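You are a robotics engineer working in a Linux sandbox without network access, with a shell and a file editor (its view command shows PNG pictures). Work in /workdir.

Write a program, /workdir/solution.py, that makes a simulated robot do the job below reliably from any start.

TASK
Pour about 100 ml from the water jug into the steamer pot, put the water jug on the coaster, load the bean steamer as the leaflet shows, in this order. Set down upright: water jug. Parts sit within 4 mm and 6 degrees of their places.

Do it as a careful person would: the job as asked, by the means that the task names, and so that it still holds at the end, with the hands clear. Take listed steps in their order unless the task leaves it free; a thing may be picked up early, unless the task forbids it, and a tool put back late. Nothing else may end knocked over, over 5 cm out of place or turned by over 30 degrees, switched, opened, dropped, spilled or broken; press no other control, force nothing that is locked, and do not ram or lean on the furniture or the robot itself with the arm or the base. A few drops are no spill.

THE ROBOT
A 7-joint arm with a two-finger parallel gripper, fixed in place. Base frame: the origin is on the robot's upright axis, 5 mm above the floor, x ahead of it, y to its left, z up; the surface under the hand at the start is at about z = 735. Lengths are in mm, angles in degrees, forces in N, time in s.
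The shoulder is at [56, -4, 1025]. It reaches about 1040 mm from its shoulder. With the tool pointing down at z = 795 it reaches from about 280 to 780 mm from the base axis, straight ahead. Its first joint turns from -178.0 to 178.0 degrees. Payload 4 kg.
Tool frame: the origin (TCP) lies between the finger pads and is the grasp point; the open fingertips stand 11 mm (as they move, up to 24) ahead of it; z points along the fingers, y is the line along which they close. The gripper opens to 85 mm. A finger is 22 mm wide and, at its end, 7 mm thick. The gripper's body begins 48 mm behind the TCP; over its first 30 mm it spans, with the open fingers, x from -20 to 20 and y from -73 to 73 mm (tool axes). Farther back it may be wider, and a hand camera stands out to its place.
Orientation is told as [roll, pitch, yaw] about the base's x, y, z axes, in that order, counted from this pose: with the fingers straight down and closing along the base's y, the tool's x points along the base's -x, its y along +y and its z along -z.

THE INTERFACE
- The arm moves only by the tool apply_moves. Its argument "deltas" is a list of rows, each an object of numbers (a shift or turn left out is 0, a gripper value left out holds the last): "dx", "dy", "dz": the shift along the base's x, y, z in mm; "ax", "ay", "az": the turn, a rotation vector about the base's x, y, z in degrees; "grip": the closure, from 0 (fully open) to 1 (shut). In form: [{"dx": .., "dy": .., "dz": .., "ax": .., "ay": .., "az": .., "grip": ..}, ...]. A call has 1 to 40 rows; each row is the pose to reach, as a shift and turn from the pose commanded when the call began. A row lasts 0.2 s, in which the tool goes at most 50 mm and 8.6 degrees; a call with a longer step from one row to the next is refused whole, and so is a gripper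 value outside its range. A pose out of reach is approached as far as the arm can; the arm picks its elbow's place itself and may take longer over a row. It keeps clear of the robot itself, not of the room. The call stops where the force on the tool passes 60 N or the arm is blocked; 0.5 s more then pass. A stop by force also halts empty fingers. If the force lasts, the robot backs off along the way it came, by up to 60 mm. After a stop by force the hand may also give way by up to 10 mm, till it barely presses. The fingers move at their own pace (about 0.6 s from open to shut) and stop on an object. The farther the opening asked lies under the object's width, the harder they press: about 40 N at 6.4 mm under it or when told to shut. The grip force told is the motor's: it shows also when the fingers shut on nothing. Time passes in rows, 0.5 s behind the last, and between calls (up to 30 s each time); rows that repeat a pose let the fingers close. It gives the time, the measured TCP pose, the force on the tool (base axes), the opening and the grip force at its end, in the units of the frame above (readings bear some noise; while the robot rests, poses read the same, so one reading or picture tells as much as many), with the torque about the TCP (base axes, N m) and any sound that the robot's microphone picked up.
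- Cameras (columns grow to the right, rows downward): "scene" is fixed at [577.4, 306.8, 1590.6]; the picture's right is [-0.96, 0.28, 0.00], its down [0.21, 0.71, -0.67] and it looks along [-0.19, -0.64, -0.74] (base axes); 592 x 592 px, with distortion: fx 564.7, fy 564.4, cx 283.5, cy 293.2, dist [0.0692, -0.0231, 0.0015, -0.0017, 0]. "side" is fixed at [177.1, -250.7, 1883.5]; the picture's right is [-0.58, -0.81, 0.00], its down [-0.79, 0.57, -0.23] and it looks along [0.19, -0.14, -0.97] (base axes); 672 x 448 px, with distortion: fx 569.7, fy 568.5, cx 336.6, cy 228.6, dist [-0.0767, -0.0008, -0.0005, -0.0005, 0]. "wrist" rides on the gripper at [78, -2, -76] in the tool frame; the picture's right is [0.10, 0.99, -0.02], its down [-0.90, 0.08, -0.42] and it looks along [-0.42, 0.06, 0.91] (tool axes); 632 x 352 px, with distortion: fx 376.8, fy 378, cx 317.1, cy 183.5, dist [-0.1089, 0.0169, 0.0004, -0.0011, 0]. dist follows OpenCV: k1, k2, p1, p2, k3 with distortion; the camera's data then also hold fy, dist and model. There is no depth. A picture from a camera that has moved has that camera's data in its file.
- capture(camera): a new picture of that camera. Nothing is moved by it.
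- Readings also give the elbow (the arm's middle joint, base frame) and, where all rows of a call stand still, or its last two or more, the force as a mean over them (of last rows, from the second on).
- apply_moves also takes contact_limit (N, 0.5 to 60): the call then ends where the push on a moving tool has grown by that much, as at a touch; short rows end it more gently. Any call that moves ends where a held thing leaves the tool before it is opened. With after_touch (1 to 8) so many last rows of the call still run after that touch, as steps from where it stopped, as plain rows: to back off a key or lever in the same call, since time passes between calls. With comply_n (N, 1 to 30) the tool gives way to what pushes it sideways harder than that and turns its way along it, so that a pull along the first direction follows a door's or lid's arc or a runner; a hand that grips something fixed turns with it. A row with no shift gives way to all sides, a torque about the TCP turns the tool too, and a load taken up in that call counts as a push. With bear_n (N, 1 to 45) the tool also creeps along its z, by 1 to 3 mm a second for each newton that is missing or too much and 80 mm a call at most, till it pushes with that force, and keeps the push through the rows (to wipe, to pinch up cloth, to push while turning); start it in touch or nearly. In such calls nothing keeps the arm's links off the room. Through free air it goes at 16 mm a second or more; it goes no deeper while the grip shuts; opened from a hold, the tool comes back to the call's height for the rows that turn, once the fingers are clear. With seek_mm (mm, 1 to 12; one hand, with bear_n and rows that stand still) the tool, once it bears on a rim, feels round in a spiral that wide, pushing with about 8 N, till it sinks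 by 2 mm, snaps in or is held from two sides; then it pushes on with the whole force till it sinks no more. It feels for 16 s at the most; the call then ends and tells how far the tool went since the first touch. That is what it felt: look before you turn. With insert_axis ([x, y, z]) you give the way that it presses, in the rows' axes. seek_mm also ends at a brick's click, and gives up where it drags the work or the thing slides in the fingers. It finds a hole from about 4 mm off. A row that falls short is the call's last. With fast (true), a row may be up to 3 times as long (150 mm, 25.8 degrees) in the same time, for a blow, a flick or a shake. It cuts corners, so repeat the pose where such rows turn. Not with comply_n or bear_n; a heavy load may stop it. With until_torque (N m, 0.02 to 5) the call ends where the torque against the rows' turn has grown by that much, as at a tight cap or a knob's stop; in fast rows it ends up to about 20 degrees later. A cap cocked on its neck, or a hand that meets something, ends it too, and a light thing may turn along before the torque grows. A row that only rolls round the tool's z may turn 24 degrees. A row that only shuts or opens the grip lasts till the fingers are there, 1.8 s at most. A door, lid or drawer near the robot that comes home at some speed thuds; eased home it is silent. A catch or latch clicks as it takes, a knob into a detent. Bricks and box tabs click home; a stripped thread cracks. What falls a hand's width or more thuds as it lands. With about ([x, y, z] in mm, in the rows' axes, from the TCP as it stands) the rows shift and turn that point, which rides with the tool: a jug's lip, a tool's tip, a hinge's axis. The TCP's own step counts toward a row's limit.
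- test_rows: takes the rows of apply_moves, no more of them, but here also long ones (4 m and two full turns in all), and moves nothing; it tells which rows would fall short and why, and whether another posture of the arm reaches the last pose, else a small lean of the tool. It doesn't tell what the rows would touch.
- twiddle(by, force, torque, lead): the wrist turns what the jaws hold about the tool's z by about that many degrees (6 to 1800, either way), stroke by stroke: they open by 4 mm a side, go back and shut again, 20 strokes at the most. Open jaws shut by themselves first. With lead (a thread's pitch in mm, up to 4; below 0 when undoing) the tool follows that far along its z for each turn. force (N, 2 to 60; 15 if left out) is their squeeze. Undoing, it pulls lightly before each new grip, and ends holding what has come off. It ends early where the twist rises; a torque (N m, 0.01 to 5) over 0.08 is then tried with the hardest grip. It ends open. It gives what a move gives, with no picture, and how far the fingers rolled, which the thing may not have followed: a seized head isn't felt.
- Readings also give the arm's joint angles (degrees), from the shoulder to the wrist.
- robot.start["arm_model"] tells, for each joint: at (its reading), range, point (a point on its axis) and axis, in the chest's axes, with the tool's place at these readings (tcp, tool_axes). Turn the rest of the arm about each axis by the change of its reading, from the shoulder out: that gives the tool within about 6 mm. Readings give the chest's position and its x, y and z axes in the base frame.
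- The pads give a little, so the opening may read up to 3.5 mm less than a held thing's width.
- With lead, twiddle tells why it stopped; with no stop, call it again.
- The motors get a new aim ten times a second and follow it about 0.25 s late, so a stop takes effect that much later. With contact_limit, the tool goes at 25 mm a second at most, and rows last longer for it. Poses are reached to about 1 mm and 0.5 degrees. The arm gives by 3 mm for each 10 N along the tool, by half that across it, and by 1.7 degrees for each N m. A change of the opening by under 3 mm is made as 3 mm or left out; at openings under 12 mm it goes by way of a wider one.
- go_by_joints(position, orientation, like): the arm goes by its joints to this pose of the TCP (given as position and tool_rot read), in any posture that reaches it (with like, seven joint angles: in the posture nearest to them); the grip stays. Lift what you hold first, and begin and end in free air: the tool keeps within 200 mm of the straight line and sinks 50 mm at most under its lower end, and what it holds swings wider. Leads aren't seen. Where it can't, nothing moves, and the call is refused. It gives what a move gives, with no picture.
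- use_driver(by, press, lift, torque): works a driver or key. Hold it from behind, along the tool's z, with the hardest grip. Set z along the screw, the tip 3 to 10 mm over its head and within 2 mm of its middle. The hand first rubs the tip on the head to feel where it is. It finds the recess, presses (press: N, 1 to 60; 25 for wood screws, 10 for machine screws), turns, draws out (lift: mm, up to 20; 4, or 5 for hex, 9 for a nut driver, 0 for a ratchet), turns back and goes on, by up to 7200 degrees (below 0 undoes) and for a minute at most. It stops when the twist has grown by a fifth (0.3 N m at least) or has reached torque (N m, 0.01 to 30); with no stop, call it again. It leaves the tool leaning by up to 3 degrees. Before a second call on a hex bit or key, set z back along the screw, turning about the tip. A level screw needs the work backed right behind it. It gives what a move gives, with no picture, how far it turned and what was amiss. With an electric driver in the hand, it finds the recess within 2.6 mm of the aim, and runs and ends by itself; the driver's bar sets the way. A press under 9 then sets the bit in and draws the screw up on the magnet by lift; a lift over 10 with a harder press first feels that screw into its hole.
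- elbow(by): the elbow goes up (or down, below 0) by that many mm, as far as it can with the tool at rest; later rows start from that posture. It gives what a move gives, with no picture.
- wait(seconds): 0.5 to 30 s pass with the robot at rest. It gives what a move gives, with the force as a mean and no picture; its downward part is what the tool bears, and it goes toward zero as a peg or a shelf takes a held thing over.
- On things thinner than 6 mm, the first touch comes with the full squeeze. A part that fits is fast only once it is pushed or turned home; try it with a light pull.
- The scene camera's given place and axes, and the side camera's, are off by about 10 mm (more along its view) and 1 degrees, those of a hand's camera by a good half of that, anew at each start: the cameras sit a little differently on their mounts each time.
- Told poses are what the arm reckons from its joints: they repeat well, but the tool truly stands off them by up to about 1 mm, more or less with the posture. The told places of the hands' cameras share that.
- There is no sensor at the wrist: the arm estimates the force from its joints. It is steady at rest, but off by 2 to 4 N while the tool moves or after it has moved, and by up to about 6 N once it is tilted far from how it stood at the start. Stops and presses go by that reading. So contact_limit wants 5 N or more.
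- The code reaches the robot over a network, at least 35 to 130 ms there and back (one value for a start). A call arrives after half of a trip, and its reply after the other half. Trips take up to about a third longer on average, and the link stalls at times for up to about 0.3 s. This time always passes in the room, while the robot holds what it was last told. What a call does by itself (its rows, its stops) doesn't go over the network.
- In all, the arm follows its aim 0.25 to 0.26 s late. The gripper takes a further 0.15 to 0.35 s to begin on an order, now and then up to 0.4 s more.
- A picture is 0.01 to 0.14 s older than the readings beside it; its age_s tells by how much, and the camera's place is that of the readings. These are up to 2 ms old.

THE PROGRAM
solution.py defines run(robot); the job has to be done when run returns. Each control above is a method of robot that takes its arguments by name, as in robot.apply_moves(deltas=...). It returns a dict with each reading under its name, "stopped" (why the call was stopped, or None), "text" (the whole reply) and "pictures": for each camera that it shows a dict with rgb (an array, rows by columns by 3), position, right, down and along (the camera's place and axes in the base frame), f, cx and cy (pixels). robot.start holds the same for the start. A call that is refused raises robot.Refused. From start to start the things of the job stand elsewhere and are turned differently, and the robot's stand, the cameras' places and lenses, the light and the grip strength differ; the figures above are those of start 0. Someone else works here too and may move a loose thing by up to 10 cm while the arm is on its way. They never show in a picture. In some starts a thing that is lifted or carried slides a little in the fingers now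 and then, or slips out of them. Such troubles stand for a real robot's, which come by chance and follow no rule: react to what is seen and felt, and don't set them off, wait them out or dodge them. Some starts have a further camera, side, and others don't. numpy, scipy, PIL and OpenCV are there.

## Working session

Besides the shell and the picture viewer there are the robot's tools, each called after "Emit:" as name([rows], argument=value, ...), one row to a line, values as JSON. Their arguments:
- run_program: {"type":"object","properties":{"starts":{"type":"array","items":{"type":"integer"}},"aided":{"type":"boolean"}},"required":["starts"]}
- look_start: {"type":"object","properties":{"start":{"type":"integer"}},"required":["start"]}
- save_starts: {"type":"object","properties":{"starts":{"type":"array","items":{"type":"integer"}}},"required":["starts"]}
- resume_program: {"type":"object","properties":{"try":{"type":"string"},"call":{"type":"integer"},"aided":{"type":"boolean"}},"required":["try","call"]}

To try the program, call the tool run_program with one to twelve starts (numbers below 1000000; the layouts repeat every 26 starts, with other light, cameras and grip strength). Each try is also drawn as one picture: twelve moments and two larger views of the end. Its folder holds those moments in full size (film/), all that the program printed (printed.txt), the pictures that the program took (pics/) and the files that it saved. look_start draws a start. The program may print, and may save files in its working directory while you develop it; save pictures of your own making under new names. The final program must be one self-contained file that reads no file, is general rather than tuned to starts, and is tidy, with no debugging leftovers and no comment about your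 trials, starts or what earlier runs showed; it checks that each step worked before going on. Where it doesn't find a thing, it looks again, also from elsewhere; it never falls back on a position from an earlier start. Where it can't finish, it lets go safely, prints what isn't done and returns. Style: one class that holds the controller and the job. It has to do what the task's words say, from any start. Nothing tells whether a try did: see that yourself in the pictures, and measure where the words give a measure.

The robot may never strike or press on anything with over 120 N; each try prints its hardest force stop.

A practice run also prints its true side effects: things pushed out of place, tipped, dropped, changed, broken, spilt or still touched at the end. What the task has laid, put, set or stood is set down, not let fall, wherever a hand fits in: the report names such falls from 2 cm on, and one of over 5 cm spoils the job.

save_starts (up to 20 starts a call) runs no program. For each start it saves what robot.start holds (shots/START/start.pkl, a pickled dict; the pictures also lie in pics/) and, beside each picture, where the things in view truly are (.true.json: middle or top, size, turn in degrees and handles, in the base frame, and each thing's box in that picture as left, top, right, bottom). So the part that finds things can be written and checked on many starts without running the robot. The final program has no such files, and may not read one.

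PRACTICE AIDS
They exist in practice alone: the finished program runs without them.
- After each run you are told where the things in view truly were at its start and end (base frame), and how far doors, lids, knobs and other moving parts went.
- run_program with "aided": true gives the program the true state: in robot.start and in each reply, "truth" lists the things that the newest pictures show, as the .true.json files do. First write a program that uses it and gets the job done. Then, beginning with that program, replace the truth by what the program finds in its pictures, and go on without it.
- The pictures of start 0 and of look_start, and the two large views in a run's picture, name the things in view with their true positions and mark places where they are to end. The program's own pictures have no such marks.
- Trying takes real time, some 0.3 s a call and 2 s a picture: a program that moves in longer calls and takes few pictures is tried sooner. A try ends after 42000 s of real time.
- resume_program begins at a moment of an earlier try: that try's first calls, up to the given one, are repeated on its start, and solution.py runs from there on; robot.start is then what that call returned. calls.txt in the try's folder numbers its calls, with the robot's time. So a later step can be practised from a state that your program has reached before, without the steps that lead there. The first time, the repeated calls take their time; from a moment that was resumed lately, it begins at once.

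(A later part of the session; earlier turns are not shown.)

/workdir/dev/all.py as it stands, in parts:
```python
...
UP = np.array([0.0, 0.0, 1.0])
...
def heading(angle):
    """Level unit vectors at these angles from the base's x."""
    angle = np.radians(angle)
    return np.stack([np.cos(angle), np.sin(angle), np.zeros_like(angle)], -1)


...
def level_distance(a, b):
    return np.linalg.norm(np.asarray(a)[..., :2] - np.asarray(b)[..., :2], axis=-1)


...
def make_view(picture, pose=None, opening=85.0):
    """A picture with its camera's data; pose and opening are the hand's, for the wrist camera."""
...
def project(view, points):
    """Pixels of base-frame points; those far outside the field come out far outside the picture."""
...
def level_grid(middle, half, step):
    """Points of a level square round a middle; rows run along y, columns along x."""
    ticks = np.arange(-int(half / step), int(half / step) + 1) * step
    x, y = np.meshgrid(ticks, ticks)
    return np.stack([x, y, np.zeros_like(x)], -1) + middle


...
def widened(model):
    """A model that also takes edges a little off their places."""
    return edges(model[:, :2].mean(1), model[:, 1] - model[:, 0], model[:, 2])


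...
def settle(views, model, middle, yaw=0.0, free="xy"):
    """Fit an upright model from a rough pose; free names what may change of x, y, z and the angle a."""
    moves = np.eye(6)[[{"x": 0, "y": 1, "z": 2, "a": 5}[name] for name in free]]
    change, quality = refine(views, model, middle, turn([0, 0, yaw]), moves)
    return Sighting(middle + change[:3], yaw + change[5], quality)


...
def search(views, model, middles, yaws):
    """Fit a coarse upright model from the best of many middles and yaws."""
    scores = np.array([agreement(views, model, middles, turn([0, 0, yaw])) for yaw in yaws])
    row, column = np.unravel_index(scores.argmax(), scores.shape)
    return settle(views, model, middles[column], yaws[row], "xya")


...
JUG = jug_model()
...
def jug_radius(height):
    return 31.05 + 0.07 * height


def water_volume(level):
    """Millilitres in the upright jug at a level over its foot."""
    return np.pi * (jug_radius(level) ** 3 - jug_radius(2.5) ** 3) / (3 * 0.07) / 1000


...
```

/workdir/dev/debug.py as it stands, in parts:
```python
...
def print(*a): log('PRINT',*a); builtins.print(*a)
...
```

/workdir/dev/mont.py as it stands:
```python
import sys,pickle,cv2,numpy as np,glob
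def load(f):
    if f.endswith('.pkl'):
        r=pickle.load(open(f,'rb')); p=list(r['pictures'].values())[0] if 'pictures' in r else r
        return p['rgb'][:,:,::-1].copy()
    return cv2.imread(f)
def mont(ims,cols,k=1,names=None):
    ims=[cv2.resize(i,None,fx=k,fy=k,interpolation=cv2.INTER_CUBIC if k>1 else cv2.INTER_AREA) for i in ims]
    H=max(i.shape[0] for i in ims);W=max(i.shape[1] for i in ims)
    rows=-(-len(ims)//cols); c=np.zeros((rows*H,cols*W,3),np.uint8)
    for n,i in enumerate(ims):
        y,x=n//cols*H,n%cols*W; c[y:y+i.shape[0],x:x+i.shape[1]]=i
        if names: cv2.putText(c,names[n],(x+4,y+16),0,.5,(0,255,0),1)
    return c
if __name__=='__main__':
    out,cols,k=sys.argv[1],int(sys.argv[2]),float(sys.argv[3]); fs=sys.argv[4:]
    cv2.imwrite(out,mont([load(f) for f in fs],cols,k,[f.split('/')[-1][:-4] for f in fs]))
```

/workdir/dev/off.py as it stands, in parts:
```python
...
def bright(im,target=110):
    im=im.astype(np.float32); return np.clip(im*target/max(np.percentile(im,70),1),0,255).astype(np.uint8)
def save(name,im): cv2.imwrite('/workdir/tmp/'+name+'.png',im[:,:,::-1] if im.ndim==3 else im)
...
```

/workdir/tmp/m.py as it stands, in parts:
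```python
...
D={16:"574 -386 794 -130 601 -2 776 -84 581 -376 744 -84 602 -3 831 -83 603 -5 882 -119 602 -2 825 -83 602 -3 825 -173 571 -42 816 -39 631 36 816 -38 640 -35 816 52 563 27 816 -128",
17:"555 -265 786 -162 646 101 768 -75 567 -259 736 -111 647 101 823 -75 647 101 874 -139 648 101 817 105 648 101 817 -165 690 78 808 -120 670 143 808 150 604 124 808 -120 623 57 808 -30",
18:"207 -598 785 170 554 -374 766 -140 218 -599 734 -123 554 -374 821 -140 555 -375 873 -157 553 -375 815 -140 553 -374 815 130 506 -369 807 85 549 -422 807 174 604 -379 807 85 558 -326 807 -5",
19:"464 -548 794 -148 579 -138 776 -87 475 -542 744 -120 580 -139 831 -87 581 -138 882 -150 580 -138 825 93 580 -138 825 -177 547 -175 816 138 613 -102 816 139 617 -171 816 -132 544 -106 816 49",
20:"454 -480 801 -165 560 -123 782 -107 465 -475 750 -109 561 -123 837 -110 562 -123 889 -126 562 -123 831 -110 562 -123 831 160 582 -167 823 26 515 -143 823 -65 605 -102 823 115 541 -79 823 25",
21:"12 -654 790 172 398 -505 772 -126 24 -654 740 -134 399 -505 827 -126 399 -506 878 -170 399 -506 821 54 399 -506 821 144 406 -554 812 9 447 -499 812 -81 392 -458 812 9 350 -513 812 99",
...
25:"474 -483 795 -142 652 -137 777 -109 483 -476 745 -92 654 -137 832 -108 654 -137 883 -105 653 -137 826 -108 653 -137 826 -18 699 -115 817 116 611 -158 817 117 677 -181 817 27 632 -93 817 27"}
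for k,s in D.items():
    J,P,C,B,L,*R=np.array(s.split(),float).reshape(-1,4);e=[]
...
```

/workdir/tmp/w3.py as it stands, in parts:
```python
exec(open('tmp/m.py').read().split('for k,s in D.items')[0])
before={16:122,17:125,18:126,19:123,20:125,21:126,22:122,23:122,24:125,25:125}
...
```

```bash
cd /workdir && sed -n 88,136p solution.py && sed -n 450,478p solution.py && sed -n 717,731p solution.py && sed -n 1012,1042p solution.py && cat dev/off.py && grep -n "wait" runs/035_start16/calls.txt | head; sed -n 1,3p runs/035_start16/calls.txt
```

```text
# ---------------------------------------------------------------- cameras

def make_view(picture, pose=None, opening=85.0):
    """A picture with its camera's data; pose and opening are the hand's, for the wrist camera."""
    rgb = np.ascontiguousarray(picture["rgb"])
    return {"rgb": rgb, "tone": np.log(cv2.GaussianBlur(rgb.astype(np.float32), (0, 0), 0.6) + 12),
            "pose": pose, "opening": opening,
            "origin": np.array(picture["position"], float),
            "axes": np.stack([picture["right"], picture["down"], picture["along"]], 1).astype(float),
            "lens": np.array([[picture["f"], 0, picture["cx"]], [0, picture.get("fy", picture["f"]), picture["cy"]],
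                              [0, 0, 1.0]]),
            "dist": np.array(picture.get("dist", np.zeros(5)), float)}


def project(view, points):
    """Pixels of base-frame points; those far outside the field come out far outside the picture."""
    local = (np.asarray(points, float) - view["origin"]) @ view["axes"]
    depth = np.maximum(local[..., 2], 1e-3)
    x, y = local[..., 0] / depth, local[..., 1] / depth
    k1, k2, p1, p2, k3 = view["dist"]
    r2 = np.minimum(x * x + y * y, 2.5)
    near = r2 < 2.5
    radial = 1 + r2 * (k1 + r2 * (k2 + r2 * k3))
    u = x * radial + near * (2 * p1 * x * y + p2 * (r2 + 2 * x * x))
    v = y * radial + near * (p1 * (r2 + 2 * y * y) + 2 * p2 * x * y)
    lens = view["lens"]
    return np.stack([u * lens[0, 0] + lens[0, 2], v * lens[1, 1] + lens[1, 2]], -1)


def camera_rays(view, pixels):
    """Unit rays through pixels, in the camera's axes."""
    flat = cv2.undistortPointsIter(np.asarray(pixels, float).reshape(-1, 1, 2), view["lens"], view["dist"],
                                   None, None, (cv2.TERM_CRITERIA_COUNT, 20, 0))[:, 0]
    rays = np.column_stack([flat, np.ones(len(flat))])
    return rays / np.linalg.norm(rays, axis=1, keepdims=True)


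def on_plane(view, pixels, z):
    """Where the rays through pixels meet the level plane at z."""
    rays = camera_rays(view, pixels) @ view["axes"].T
    return view["origin"] + rays * ((z - view["origin"][2]) / rays[:, 2])[:, None]


def sample(image, pixels):
    """Bilinear values of an image at pixels of any shape; zero outside."""
    flat = np.clip(pixels.reshape(-1, 2), -10, 5000).astype(np.float32)
    count = len(flat)
    flat = np.resize(flat, (-(-count // 1024), 1024, 2))
    values = cv2.remap(image, flat, None, cv2.INTER_LINEAR)
                    edges([(29, y, 4) for y in (2, 6)], (2, 0, 0), GREEN))


def jug_model():
    angle = np.arange(-180.0, 180.0, 4.0)
    radius = 39 + 7.3 * np.exp(-((180 - np.abs(angle)) / 21) ** 2)
    handle = np.vstack([edges([(x, side * 10.3, 85) for x in range(45, 66)], (0, side, 0), BLUE) for side in (1, -1)])
    return np.vstack([lines(radius[:, None] * heading(angle) + 93.5 * UP, 2 * heading(angle), BLUE), handle])


POT_RIM = lines(80 * AROUND + 69.5 * UP, 2.5 * AROUND, LIGHT)
POT = np.vstack([POT_RIM, handles_model(56)])
BASKET_HANDLES = handles_model(46)
HANDLE = np.split(handles_model(0), 2)[0]
DIVIDED_BASKET = np.vstack([placed(POT_RIM, -10, 0), placed(divider_model(BLUE), 44, 90),
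                            placed(divider_model(YELLOW), 44, 0)])
LID = np.vstack([edges(17.5 * AROUND + 55.5 * UP, AROUND), edges(72 * AROUND + 12 * UP, AROUND),
                 edges(83.3 * AROUND + 8 * UP, AROUND)])
COASTER = edges(48 * AROUND + 5 * UP, 1.2 * AROUND, RED)
JUG = jug_model()
WALL = lines([(0, y, 0) for y in range(-180, 181, 20)], (14, 0, 0), DARK)
LEAFLET = np.vstack([edges([(0, y, 0) for y in range(-195, 196, 30)], (-10, 0, 0), (-1, 0, 1))]
                    + [edges([(0.55 * z, side * 210, z) for z in range(15, 120, 20)], (0, side * 10, 0), (-1, 0, 1))
                       for side in (1, -1)])
BUNDLE = bundle_model(GREEN)
SHADED_BUNDLE = np.vstack([bundle_model((-1, 0.7, 0)),
                           mirrored(lines([(x, 0, 8.5) for x in (15, 20, 25)], (0, 2, 0), DARK))])




def handle_grasp(jug):
    """From the side, with one finger between the jug and its handle."""
    axes = turn(3.0 * heading(jug.yaw + 90)) @ tool_axes(jug.yaw + 90, SIDE_PITCH)
    return Grasp(jug.middle + 64 * heading(jug.yaw) + 50 * UP - 15 * axes[:, 2], axes, 19.0, 0.0, 10.0)


def body_grasp(jug, angle):
    """Round the jug's body, coming from the side at an angle to its handle."""
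    axes = tool_axes(jug.yaw + angle, SIDE_PITCH)
    return Grasp(jug.middle + 65 * UP - 6 * axes[:, 2], axes, 85.0, 71.0, 78.5)


def wall_grasp(basket, angle, side, pitch):
        self.held = grasp._replace(position=self.position, axes=self.axes)

    def pose_in_hand(self, thing, view):
        """The held thing's middle and axes when a picture was taken, if it hasn't slid since it was gripped."""
        position, axes = view["pose"]
        swing = axes @ self.held.axes.T
        return position + swing @ (thing.middle - self.held.position), swing @ turn([0, 0, thing.yaw])

    def seen_in_hand(self, name, model, view):
        """The held upright thing where a picture shows it; it may have slid between the pads."""
        middle, axes = self.pose_in_hand(self.things[name], view)
        starts = sorted((middle + view["pose"][1] @ [x, 0, z] for x in range(-16, 17, 2) for z in range(-16, 17, 2)),
                        key=partial(agreement, [view], widened(model), axes=axes))
        seen = max((settle([view], model, start, bearing(axes[:, 0]), "xyza") for start in starts[-4:]),
                   key=lambda fit: fit.quality)
        if seen.quality < 0.13:
            raise RuntimeError(f"the {name} sits badly in the fingers")
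        return seen

    def lined_up(self, name):
        """A held divider or bundle, as the pads lined it up when they closed on it."""
        middle, (along, across, _) = self.things[name].middle, self.held.axes.T
        return Sighting(middle + across * (across @ (self.held.position - middle)), bearing(along), 1.0)

    def slide_seen(self, thing, model, view):
        """How far a picture shows a held divider or bundle to have slid along itself."""
        middle, axes = self.pose_in_hand(thing, view)
        slide = max(np.arange(-14, 14, 0.25), key=lambda x: agreement([view], model, middle + x * axes[:, 0], axes))
        return slide if abs(slide) > 1.7 else 0.0

    def lower(self, position, axes, over=9.0, speed=10.0, force=7.0):
import sys,glob,pickle,json
sys.path.insert(0,'/workdir/dev')
exec(''.join(open(f'/workdir/dev/{n}.py').read() for n in 'core vision things grasps motion looks job'.split()))
from mont import mont
np.set_printoptions(precision=2,suppress=True,linewidth=160)
def lv(f):
    r=pickle.load(open(f,'rb')); k=list(r['pictures'])[0]
    v=make_view(r['pictures'][k],pose_of(r) if 'tool_rot' in r and k=='wrist' else None,r.get('grip_width',85)); v['truth']=r.get('truth'); v['name']=f.split('/')[-1][:-4]; v['r']=r
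    return v
def tr(v,n): return [t for t in v['truth'] if n in t['name']]
def bright(im,target=110):
    im=im.astype(np.float32); return np.clip(im*target/max(np.percentile(im,70),1),0,255).astype(np.uint8)
def save(name,im): cv2.imwrite('/workdir/tmp/'+name+'.png',im[:,:,::-1] if im.ndim==3 else im)
def fix(v,x):
    w=dict(v);p,R=v['pose'];w['origin']=v['origin']+R@x[:3];w['axes']=v['axes']@turn(x[3:6]);return w
def rect(v,o,ex,ey,xr,yr,k=4,grid=10,gain=110):
    xs=np.arange(xr[0],xr[1],1/k);ys=np.arange(yr[1],yr[0],-1/k)
    P=np.array(o,float)+xs[None,:,None]*ex+ys[:,None,None]*ey
    im=cv2.remap(v['rgb'],project(v,P).astype(np.float32),None,cv2.INTER_CUBIC);im=bright(im,gain)
    if grid:
        for x in range(-300,300,grid):
            for y in range(-300,300,grid):
                cv2.circle(im,(int((x-xr[0])*k),int((yr[1]-y)*k)),1 if x and y else 2,(255,255,0) if x%50 and y%50 else (0,255,0),-1)
    return im
RUNS=sorted(glob.glob('/workdir/runs/008*'))
def views(run,pat):
    he=np.load(run+'/he.npy')
    return [remounted(lv(f),he) for f in sorted(glob.glob(run+'/v'+pat+'.pkl'))],he[6]
X,Y=np.array([1.,0,0]),np.array([0,1.,0])
def pics(run,who=''):
    run=glob.glob('/workdir/runs/'+run)[0];M=pickle.load(open(run+'/meta.pkl','rb'))[0];F=sorted([f for f in glob.glob(run+'/pics/*.png') if '/000_' not in f],key=lambda f:int(f.split('/')[-1].split('_')[0]))[-len(M):];out=[]
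    assert len(F)==len(M),(len(F),len(M))
    for i,(m,f) in enumerate(zip(M,F)):
        if not re.search(who,m['who']): continue
        v=make_view({**m['cam'],'rgb':cv2.imread(f)[:,:,::-1]},m['pose'],m['opening'])
        if m['pose'] is not None: v=remounted(v,m['mount'])
        v.update(truth=m['truth'],who=m['who'],name=f"{i+1} {m['who'].split('/')[0]}",table=m['table'],things={a:Sighting(*b) for a,b in m['things'].items()},held=m['held'],i=i+1);out.append(v)
    return out
def dots(im,v,P,c=(255,255,0)):
    for p in project(v,P).reshape(-1,2): cv2.circle(im,tuple(np.round(np.clip(p,-9,2000)*4).astype(int).tolist()),2,c,-1,cv2.LINE_AA,2)
    return im
import re
def job_at(run,step):
    j=BeanSteamerJob.__new__(BeanSteamerJob);_,d=pickle.loads(pickle.load(open(glob.glob('/workdir/runs/'+run)[0]+'/meta.pkl','rb'))[1][step]);j.__dict__.update(d)
    j.things={a:Sighting(*b) for a,b in d['things'].items()};j.camera_tilt=bearing([j.camera_axes[2,2],-j.camera_axes[0,2]]);return j
165:165 301.3 s wait
1 7.7 s go_by_joints
2 10.9 s apply_moves
3 11.8 s elbow
```

```bash
cd /workdir && n=$(grep -n "wait" runs/035_start16/calls.txt | head -1 | cut -d: -f1); sed -n "$((n-22)),$((n+14))p" runs/035_start16/calls.txt | cut -c1-220; ls runs/035_start16/pics | grep png | tr '\n' ' '; echo; cat runs/035_start16/pics/097_wrist.json; ls runs | tr '\n' ' '
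```

```text
143 246.4 s apply_moves
144 248.2 s apply_moves
145 248.3 s capture
146 249.8 s apply_moves
147 253.2 s apply_moves
148 254.4 s apply_moves
149 256.4 s apply_moves
150 258.6 s apply_moves
151 267.2 s apply_moves
152 268.0 s apply_moves
153 268.1 s capture
154 272.1 s apply_moves
155 273.1 s apply_moves
156 273.3 s capture
157 276.9 s apply_moves
158 277.0 s capture
159 280.9 s apply_moves
160 281.9 s apply_moves
161 282.1 s capture
162 286.3 s apply_moves
163 294.1 s apply_moves
164 298.7 s apply_moves
165 301.3 s wait
166 301.4 s capture
167 305.1 s apply_moves
168 305.2 s capture
169 310.6 s apply_moves
170 311.5 s elbow
171 311.6 s capture
172 315.5 s apply_moves
173 316.4 s elbow
174 318.4 s apply_moves
175 318.5 s capture
176 320.4 s apply_moves
177 323.7 s apply_moves
178 324.8 s apply_moves
179 327.1 s apply_moves
000_scene.png 000_side.png 000_wrist.png 005_wrist.png 008_wrist.png 010_wrist.png 014_wrist.png 017_wrist.png 021_wrist.png 027_wrist.png 033_wrist.png 039_wrist.png 049_wrist.png 054_wrist.png 060_wrist.png 066_wrist.png 072_wrist.png 077_wrist.png 081_wrist.png 086_wrist.png 092_wrist.png 097_wrist.png 101_wrist.png 106_wrist.png 111_wrist.png 115_wrist.png 121_wrist.png 125_wrist.png 128_wrist.png 133_wrist.png 138_wrist.png 148_wrist.png 166_wrist.png 175_wrist.png 184_wrist.png 187_wrist.png 189_wrist.png 193_wrist.png 199_wrist.png 201_wrist.png 204_wrist.png 209_wrist.png 221_wrist.png 223_wrist.png 227_wrist.png 234_wrist.png 244_wrist.png 246_wrist.png 254_wrist.png 259_wrist.png 264_wrist.png 274_wrist.png 292_wrist.png 298_wrist.png 306_wrist.png 323_wrist.png 330_wrist.png 338_wrist.png 348_wrist.png 352_wrist.png 358_wrist.png 368_wrist.png 377_wrist.png 383_wrist.png 389_wrist.png 398_wrist.png 407_wrist.png 411_wrist.png 418_wrist.png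 426_wrist.png 435_wrist.png 439_wrist.png 441_wrist.png 445_wrist.png 451_wrist.png 459_wrist.png 467_wrist.png 470_wrist.png 
{"position": [724.6, -396.4, 1043.4], "right": [-0.4873, -0.8722, -0.042], "down": [-0.873, 0.4878, 0.0004], "along": [0.0201, 0.0369, -0.9991], "f": 302.1, "cx": 316.5, "cy": 176.9, "fy": 301.0, "dist": [-0.0976, 0.0262, 0.0019, 0.0004, 0], "model": "radial", "age_s": 0.048}002_start12 003_start12 003_start27 003_start29 004_start27 004_start29 005_start29 006_start29 007_start29 008_start15 008_start26 008_start27 008_start28 008_start30 008_start31 008_start32 008_start33 008_start34 008_start35 008_start36 008_start37 009_start12 010_start12 011_start12 011_start27 011_start30 011_start35 012_start15 012_start26 012_start27 012_start28 012_start30 012_start31 012_start32 012_start34 012_start35 012_start36 013_start28 014_start28 015_start28 015_start29 015_start33 015_start34 015_start37 015_start39 015_start40 015_start53 015_start58 015_start62 016_start34 016_start37 016_start55 016_start56 016_start58 016_start62 017_start56 018_start78 018_start79 018_start80 018_start83 018_start85 018_start86 018_start87 018_start88 018_start90 018_start93 019_start85 020_start85 021_start85 022_start85 023_start90 024_start104 024_start105 024_start107 024_start108 024_start109 024_start110 024_start111 024_start114 024_start115 024_start116 024_start117 024_start118 025_start117 026_start117 027_start109 028_start130 028_start131 028_start132 028_start133 028_start134 028_start135 028_start136 028_start137 028_start138 028_start139 028_start140 028_start141 029_start130 029_start131 029_start132 029_start138 029_start139 029_start141 029_start142 029_start143 029_start144 029_start145 029_start156 029_start161 030_start138 031_start157 031_start158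 031_start160 031_start164 031_start169 031_start170 031_start171 031_start182 032_start159 032_start162 032_start163 032_start165 032_start166 032_start167 032_start168 032_start187 033_start183 033_start184 033_start185 033_start186 033_start188 033_start189 033_start190 033_start191 033_start195 033_start196 033_start197 033_start208 034_start197 035_start16 035_start17 035_start18 035_start19 035_start20 035_start21 035_start22 035_start23 035_start24 035_start25 
```

```bash
cd /workdir && cat > tmp/w4.py <<'EOF'
exec(open('dev/off.py').read())
for k in range(16,26):
    calls=[l.split() for l in open(f'runs/035_start{k}/calls.txt')]
    w=[int(c[0]) for c in calls if c[3]=='wait']
    F=sorted(glob.glob(f'runs/035_start{k}/pics/*_wrist.json'),key=lambda f:int(f.split('/')[-1].split('_')[0]))
    o=[]
    for f in F:
        n=int(f.split('/')[-1].split('_')[0])
        if w[0]-45<n<w[0]+25: o.append((n,round(json.load(open(f))['along'][2],2)))
    print(k,w,o)
EOF
python3 tmp/w4.py
```

```text
16 [165] [(121, -1.0), (125, -1.0), (128, -1.0), (133, -1.0), (138, -0.91), (148, -0.72), (166, -1.0), (175, -0.72), (184, -0.72), (187, -0.72), (189, -0.72)]
17 [166] [(122, -1.0), (128, -1.0), (131, -1.0), (136, -1.0), (141, -1.0), (147, -0.91), (156, -0.8), (174, -1.0), (183, -0.79)]
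18 [156] [(116, -1.0), (121, -1.0), (125, -1.0), (130, -1.0), (134, -1.0), (139, -0.91), (148, -0.72), (165, -1.0), (173, -0.71)]
19 [159] [(118, -1.0), (121, -1.0), (126, -1.0), (132, -0.91), (141, -0.74), (159, -1.0), (168, -0.74), (176, -0.73), (179, -0.73), (181, -0.73)]
20 [173] [(130, -1.0), (134, -1.0), (137, -1.0), (142, -1.0), (148, -0.91), (157, -0.8), (175, -1.0), (184, -0.8), (192, -0.81), (196, -0.81)]
21 [181] [(157, -1.0), (162, -0.91), (172, -0.74), (189, -1.0), (198, -0.74)]
22 [175] [(131, -1.0), (135, -1.0), (141, -1.0), (146, -0.91), (156, -0.79), (173, -1.0), (181, -0.79), (191, -0.79), (195, -0.79), (198, -0.79)]
23 [226] [(182, -1.0), (185, -1.0), (188, -1.0), (193, -1.0), (196, -1.0), (200, -1.0), (206, -0.91), (215, -0.79), (231, -1.0), (240, -0.79), (249, -0.79)]
24 [180] [(138, -0.91), (158, -1.0), (163, -0.91), (173, -0.74), (190, -1.0), (199, -0.75)]
25 [189] [(158, -1.0), (164, -0.91), (173, -0.71), (191, -1.0), (200, -0.71), (208, -0.71), (212, -0.71)]
```

```bash
cd /workdir && cat > tmp/w4.py <<'EOF'
exec(open('dev/off.py').read())
k=16
F=sorted(glob.glob(f'runs/035_start{k}/pics/*_wrist.json'),key=lambda f:int(f.split('/')[-1].split('_')[0]))
T=[]
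for f in F:
    n=int(f.split('/')[-1].split('_')[0])
    if 170<n<225:
        im=bright(cv2.imread(f[:-4]+'png')[:,:,::-1]).copy();c=json.load(open(f))
        cv2.putText(im,f"{n} {c['along'][2]:.2f}",(5,20),0,.7,(255,255,0),2);T.append(im)
while len(T)%3: T.append(0*T[0])
save('a',np.vstack([np.hstack(T[i:i+3]) for i in range(0,len(T),3)]))
EOF
python3 tmp/w4.py
```

```text
(no output)
```

View /workdir/tmp/a.png

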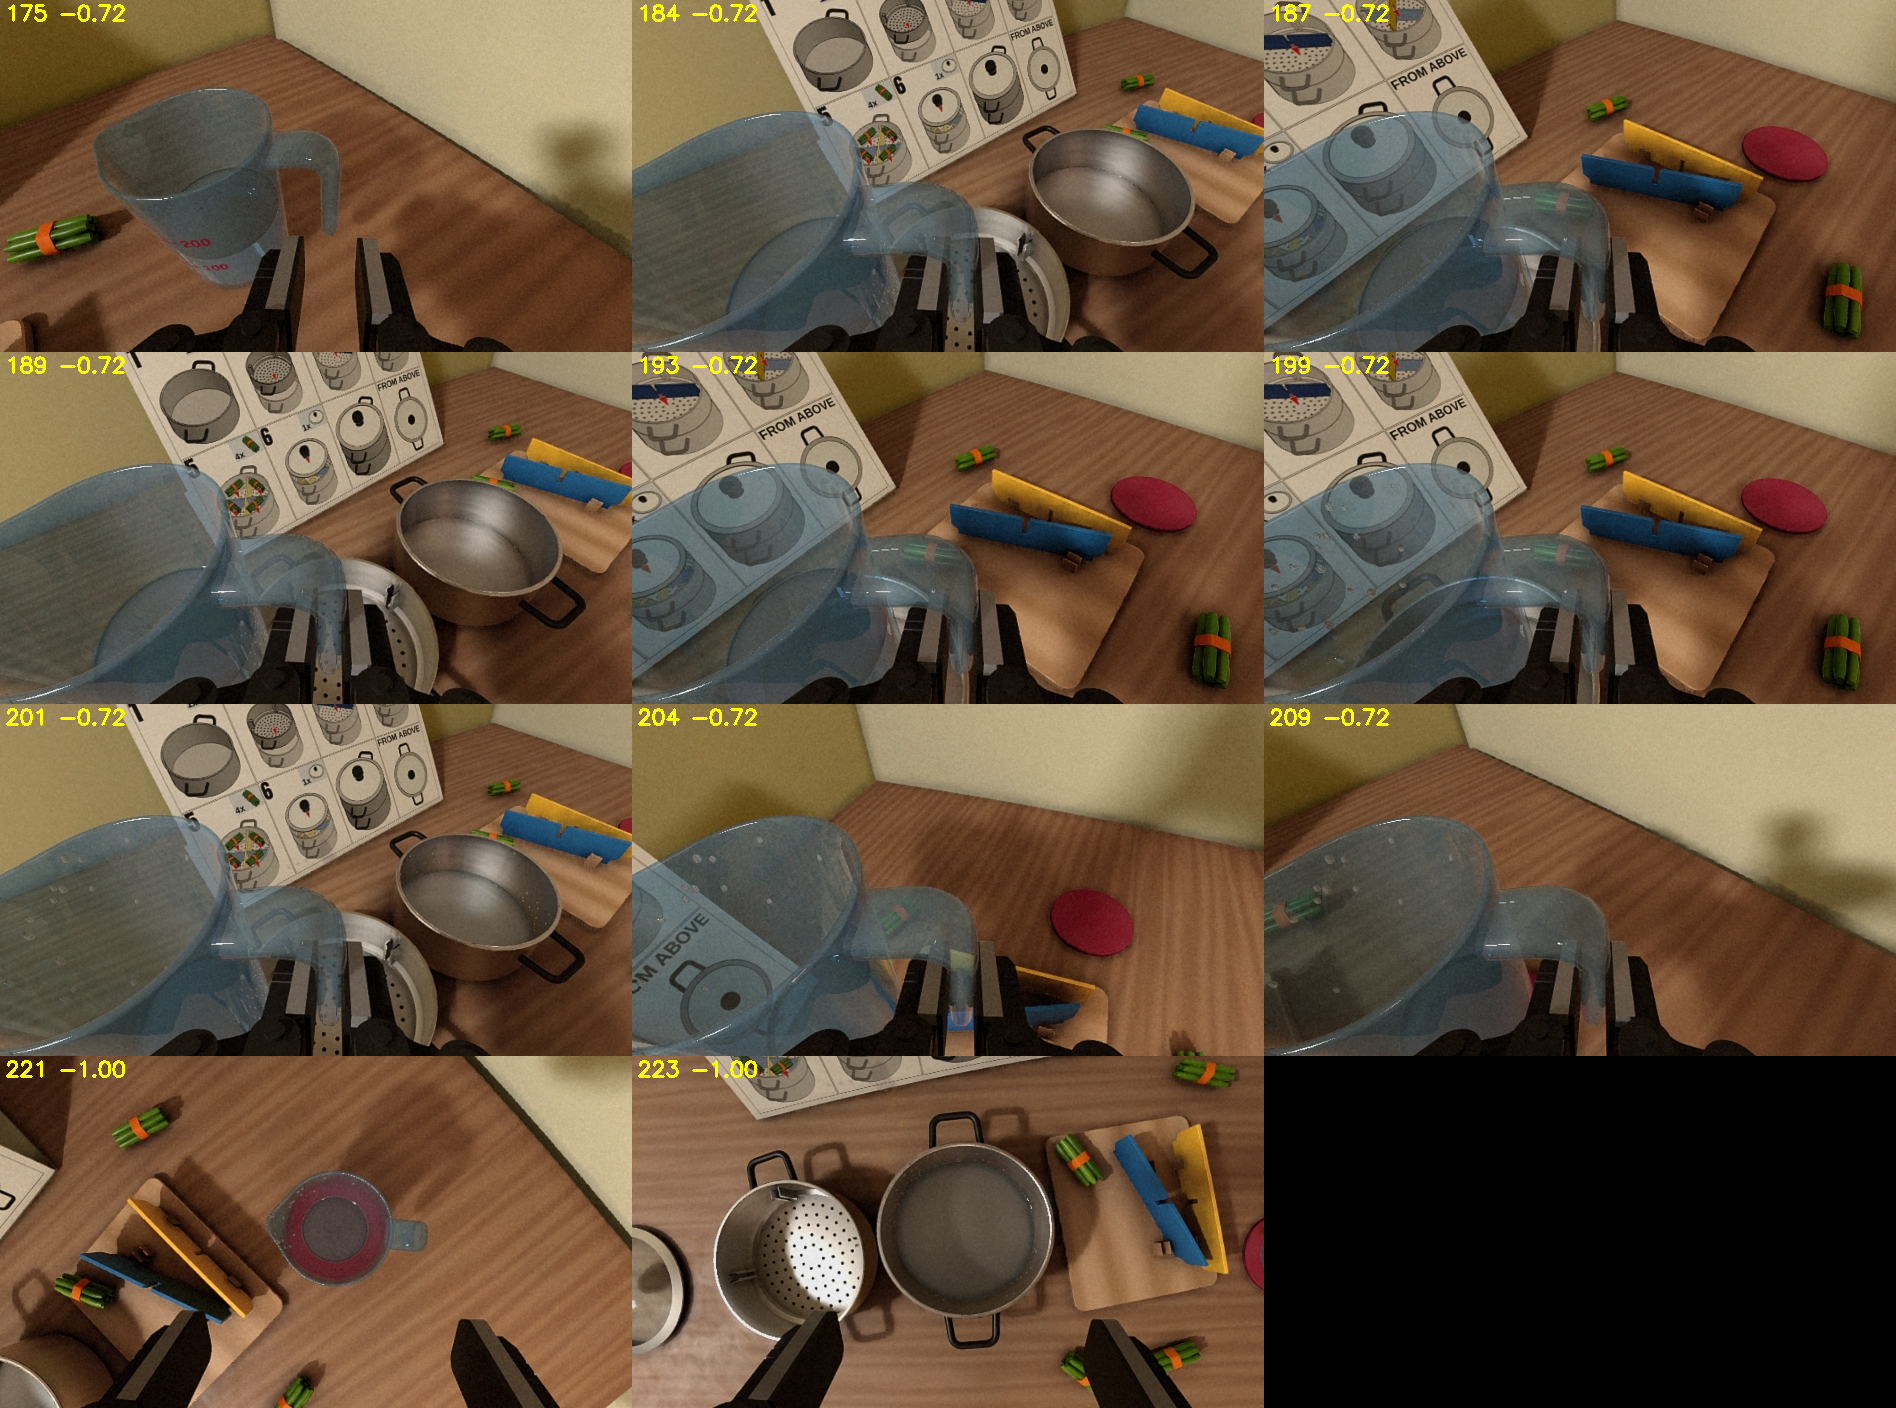

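```bash
cd /workdir && cat > tmp/w5.py <<'EOF'
exec(open('tmp/m.py').read().split('for k,s in D.items')[0])
S={16:(724,-404,788,-88),17:(710,-287,780,-85),18:(326,-703,779,-128),19:(632,-521,788,-86),20:(619,-498,795,-101),21:(107,-812,784,-137),22:(187,-789,779,-139),23:(646,-511,792,-106),24:(612,-520,791,-91),25:(641,-531,789,-92)}
A=np.radians(np.arange(0,360,3.));R=np.c_[np.cos(A),np.sin(A),0*A]
L=np.arange(0,50,.5);RR=np.arange(28,36,.2)
tiles=[]
for k in D:
    F=sorted(glob.glob(f'runs/035_start{k}/pics/*_wrist.json'),key=lambda f:int(f.split('/')[-1].split('_')[0]));C=[json.load(open(f)) for f in F]
    J=np.array(D[k].split()[:4],float);foot=J[:3]-11.3*heading(J[3])-47.5*UP
    last=max(i for i,c in enumerate(C) if c['along'][2]>-0.82 and level_distance(c['position'],foot)<200)
    total=np.zeros((len(L),len(RR)));used=[]
    for f,c in list(zip(F,C))[last+1:]:
        im=cv2.imread(f[:-4]+'png')[:,:,::-1];v=make_view({**c,'rgb':im})
        p=project(v,np.vstack([foot+42*R+95*UP,foot+33*R]))
        d=v['origin']-foot;ang=np.degrees(np.arctan2(np.hypot(*d[:2]),d[2]))
        if p[:,0].min()<0 or p[:,0].max()>im.shape[1] or p[:,1].min()<0 or p[:,1].max()>im.shape[0]-20 or np.linalg.norm(d)>520 or ang>42: continue
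        s=search([v],widened(JUG),level_grid(foot,20,2.).reshape(-1,3),[J[3]]);s=settle([v],JUG,s.middle,s.yaw,'xyza')
        if s.quality<0.3: continue
        red=im[:,:,0].astype(float)-im[:,:,1]
        def ring(dr):
            P=s.middle+L[:,None,None,None]*UP+(RR[None,:,None,None]+dr)*R
            q=project(v,P);return ndimage.map_coordinates(red,[q[...,1],q[...,0]],order=1)
        sc=np.mean(ring(1.)-ring(-1.),-1);total+=sc
        a,b=np.unravel_index(sc.argmax(),sc.shape);used.append((ang,L[a],RR[b],v,s))
    a,b=np.unravel_index(total.argmax(),total.shape)
    print(k,f'joint level {L[a]:.1f} radius {RR[b]:.1f} left {water_volume(L[a]):.0f} |',[(int(u[0]),float(u[1]),round(float(u[2]),1)) for u in used])
    u=min(used,key=lambda u:abs(u[0]-20));v,s=u[3:]
    c=project(v,s.middle+35*UP);z=380/ (v['lens'][0,0]*130/np.linalg.norm(v['origin']-s.middle))
    M=np.array([[z,0,190-z*c[0]],[0,z,190-z*c[1]]]);t=bright(cv2.warpAffine(v['rgb'],M,(380,380),flags=cv2.INTER_CUBIC)).copy()
    for l,col in ((10,(0,255,0)),(19,(255,255,0))):
        for q in project(v,s.middle+jug_radius(l)*R[::4]+l*UP): cv2.circle(t,tuple(np.round(M@np.r_[q,1]).astype(int).tolist()),1,col,-1)
    cv2.putText(t,f"{k} {u[0]:.0f}deg",(5,20),0,.6,(255,255,255),2);tiles.append(t)
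save('a',np.vstack([np.hstack(tiles[:5]),np.hstack(tiles[5:])]))
EOF
python3 tmp/w5.py
```

```text
16 joint level 48.5 radius 28.0 left 156 | [(0, 48.5, 28.0), (0, 48.0, 28.0)]
17 joint level 47.0 radius 28.0 left 150 | [(1, 47.0, 28.0), (1, 47.0, 28.0)]
18 joint level 48.5 radius 28.0 left 156 | [(1, 48.5, 28.0), (1, 48.5, 28.0)]
19 joint level 48.0 radius 28.0 left 154 | [(1, 47.5, 28.0), (1, 48.0, 28.0)]
20 joint level 48.5 radius 28.0 left 156 | [(0, 48.5, 28.0), (0, 49.0, 28.0)]
21 joint level 49.5 radius 28.0 left 160 | [(0, 49.5, 28.0), (0, 49.5, 28.0)]
22 joint level 2.0 radius 33.2 left -2 | [(0, 49.0, 28.0), (30, 4.0, 34.8), (0, 49.0, 28.0)]
23 joint level 47.0 radius 28.0 left 150 | [(1, 47.0, 28.0), (1, 47.0, 28.0)]
24 joint level 48.0 radius 28.0 left 154 | [(1, 48.5, 28.0), (1, 48.0, 28.0)]
25 joint level 3.5 radius 33.4 left 3 | [(1, 49.5, 28.0), (33, 6.0, 34.2), (26, 4.5, 34.6), (1, 49.5, 28.0)]
```

View /workdir/tmp/a.png

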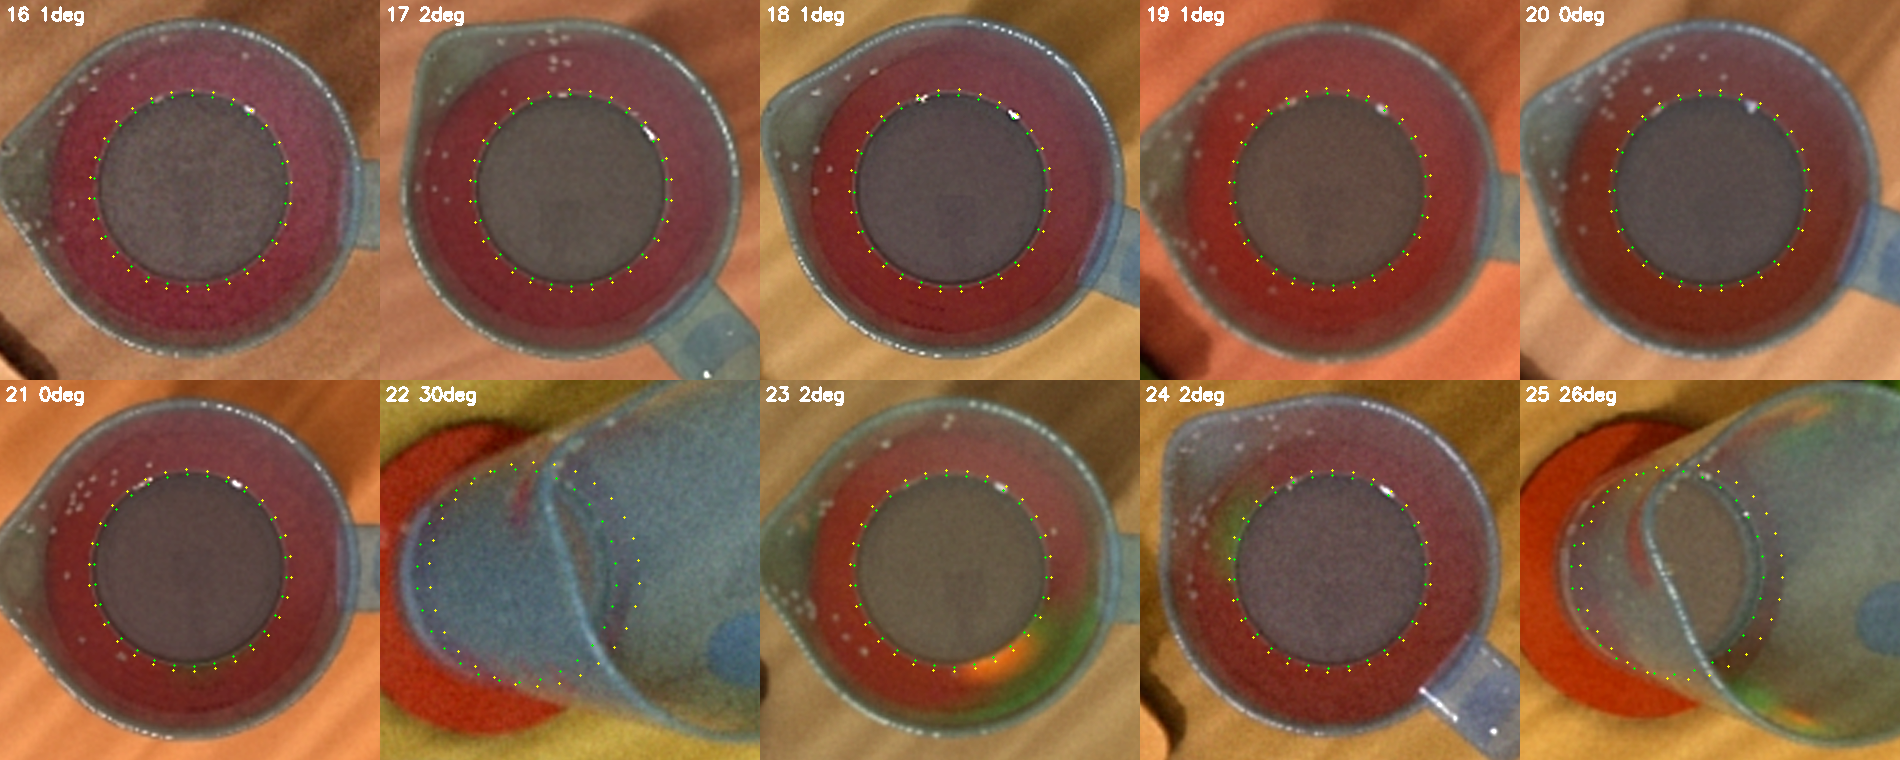

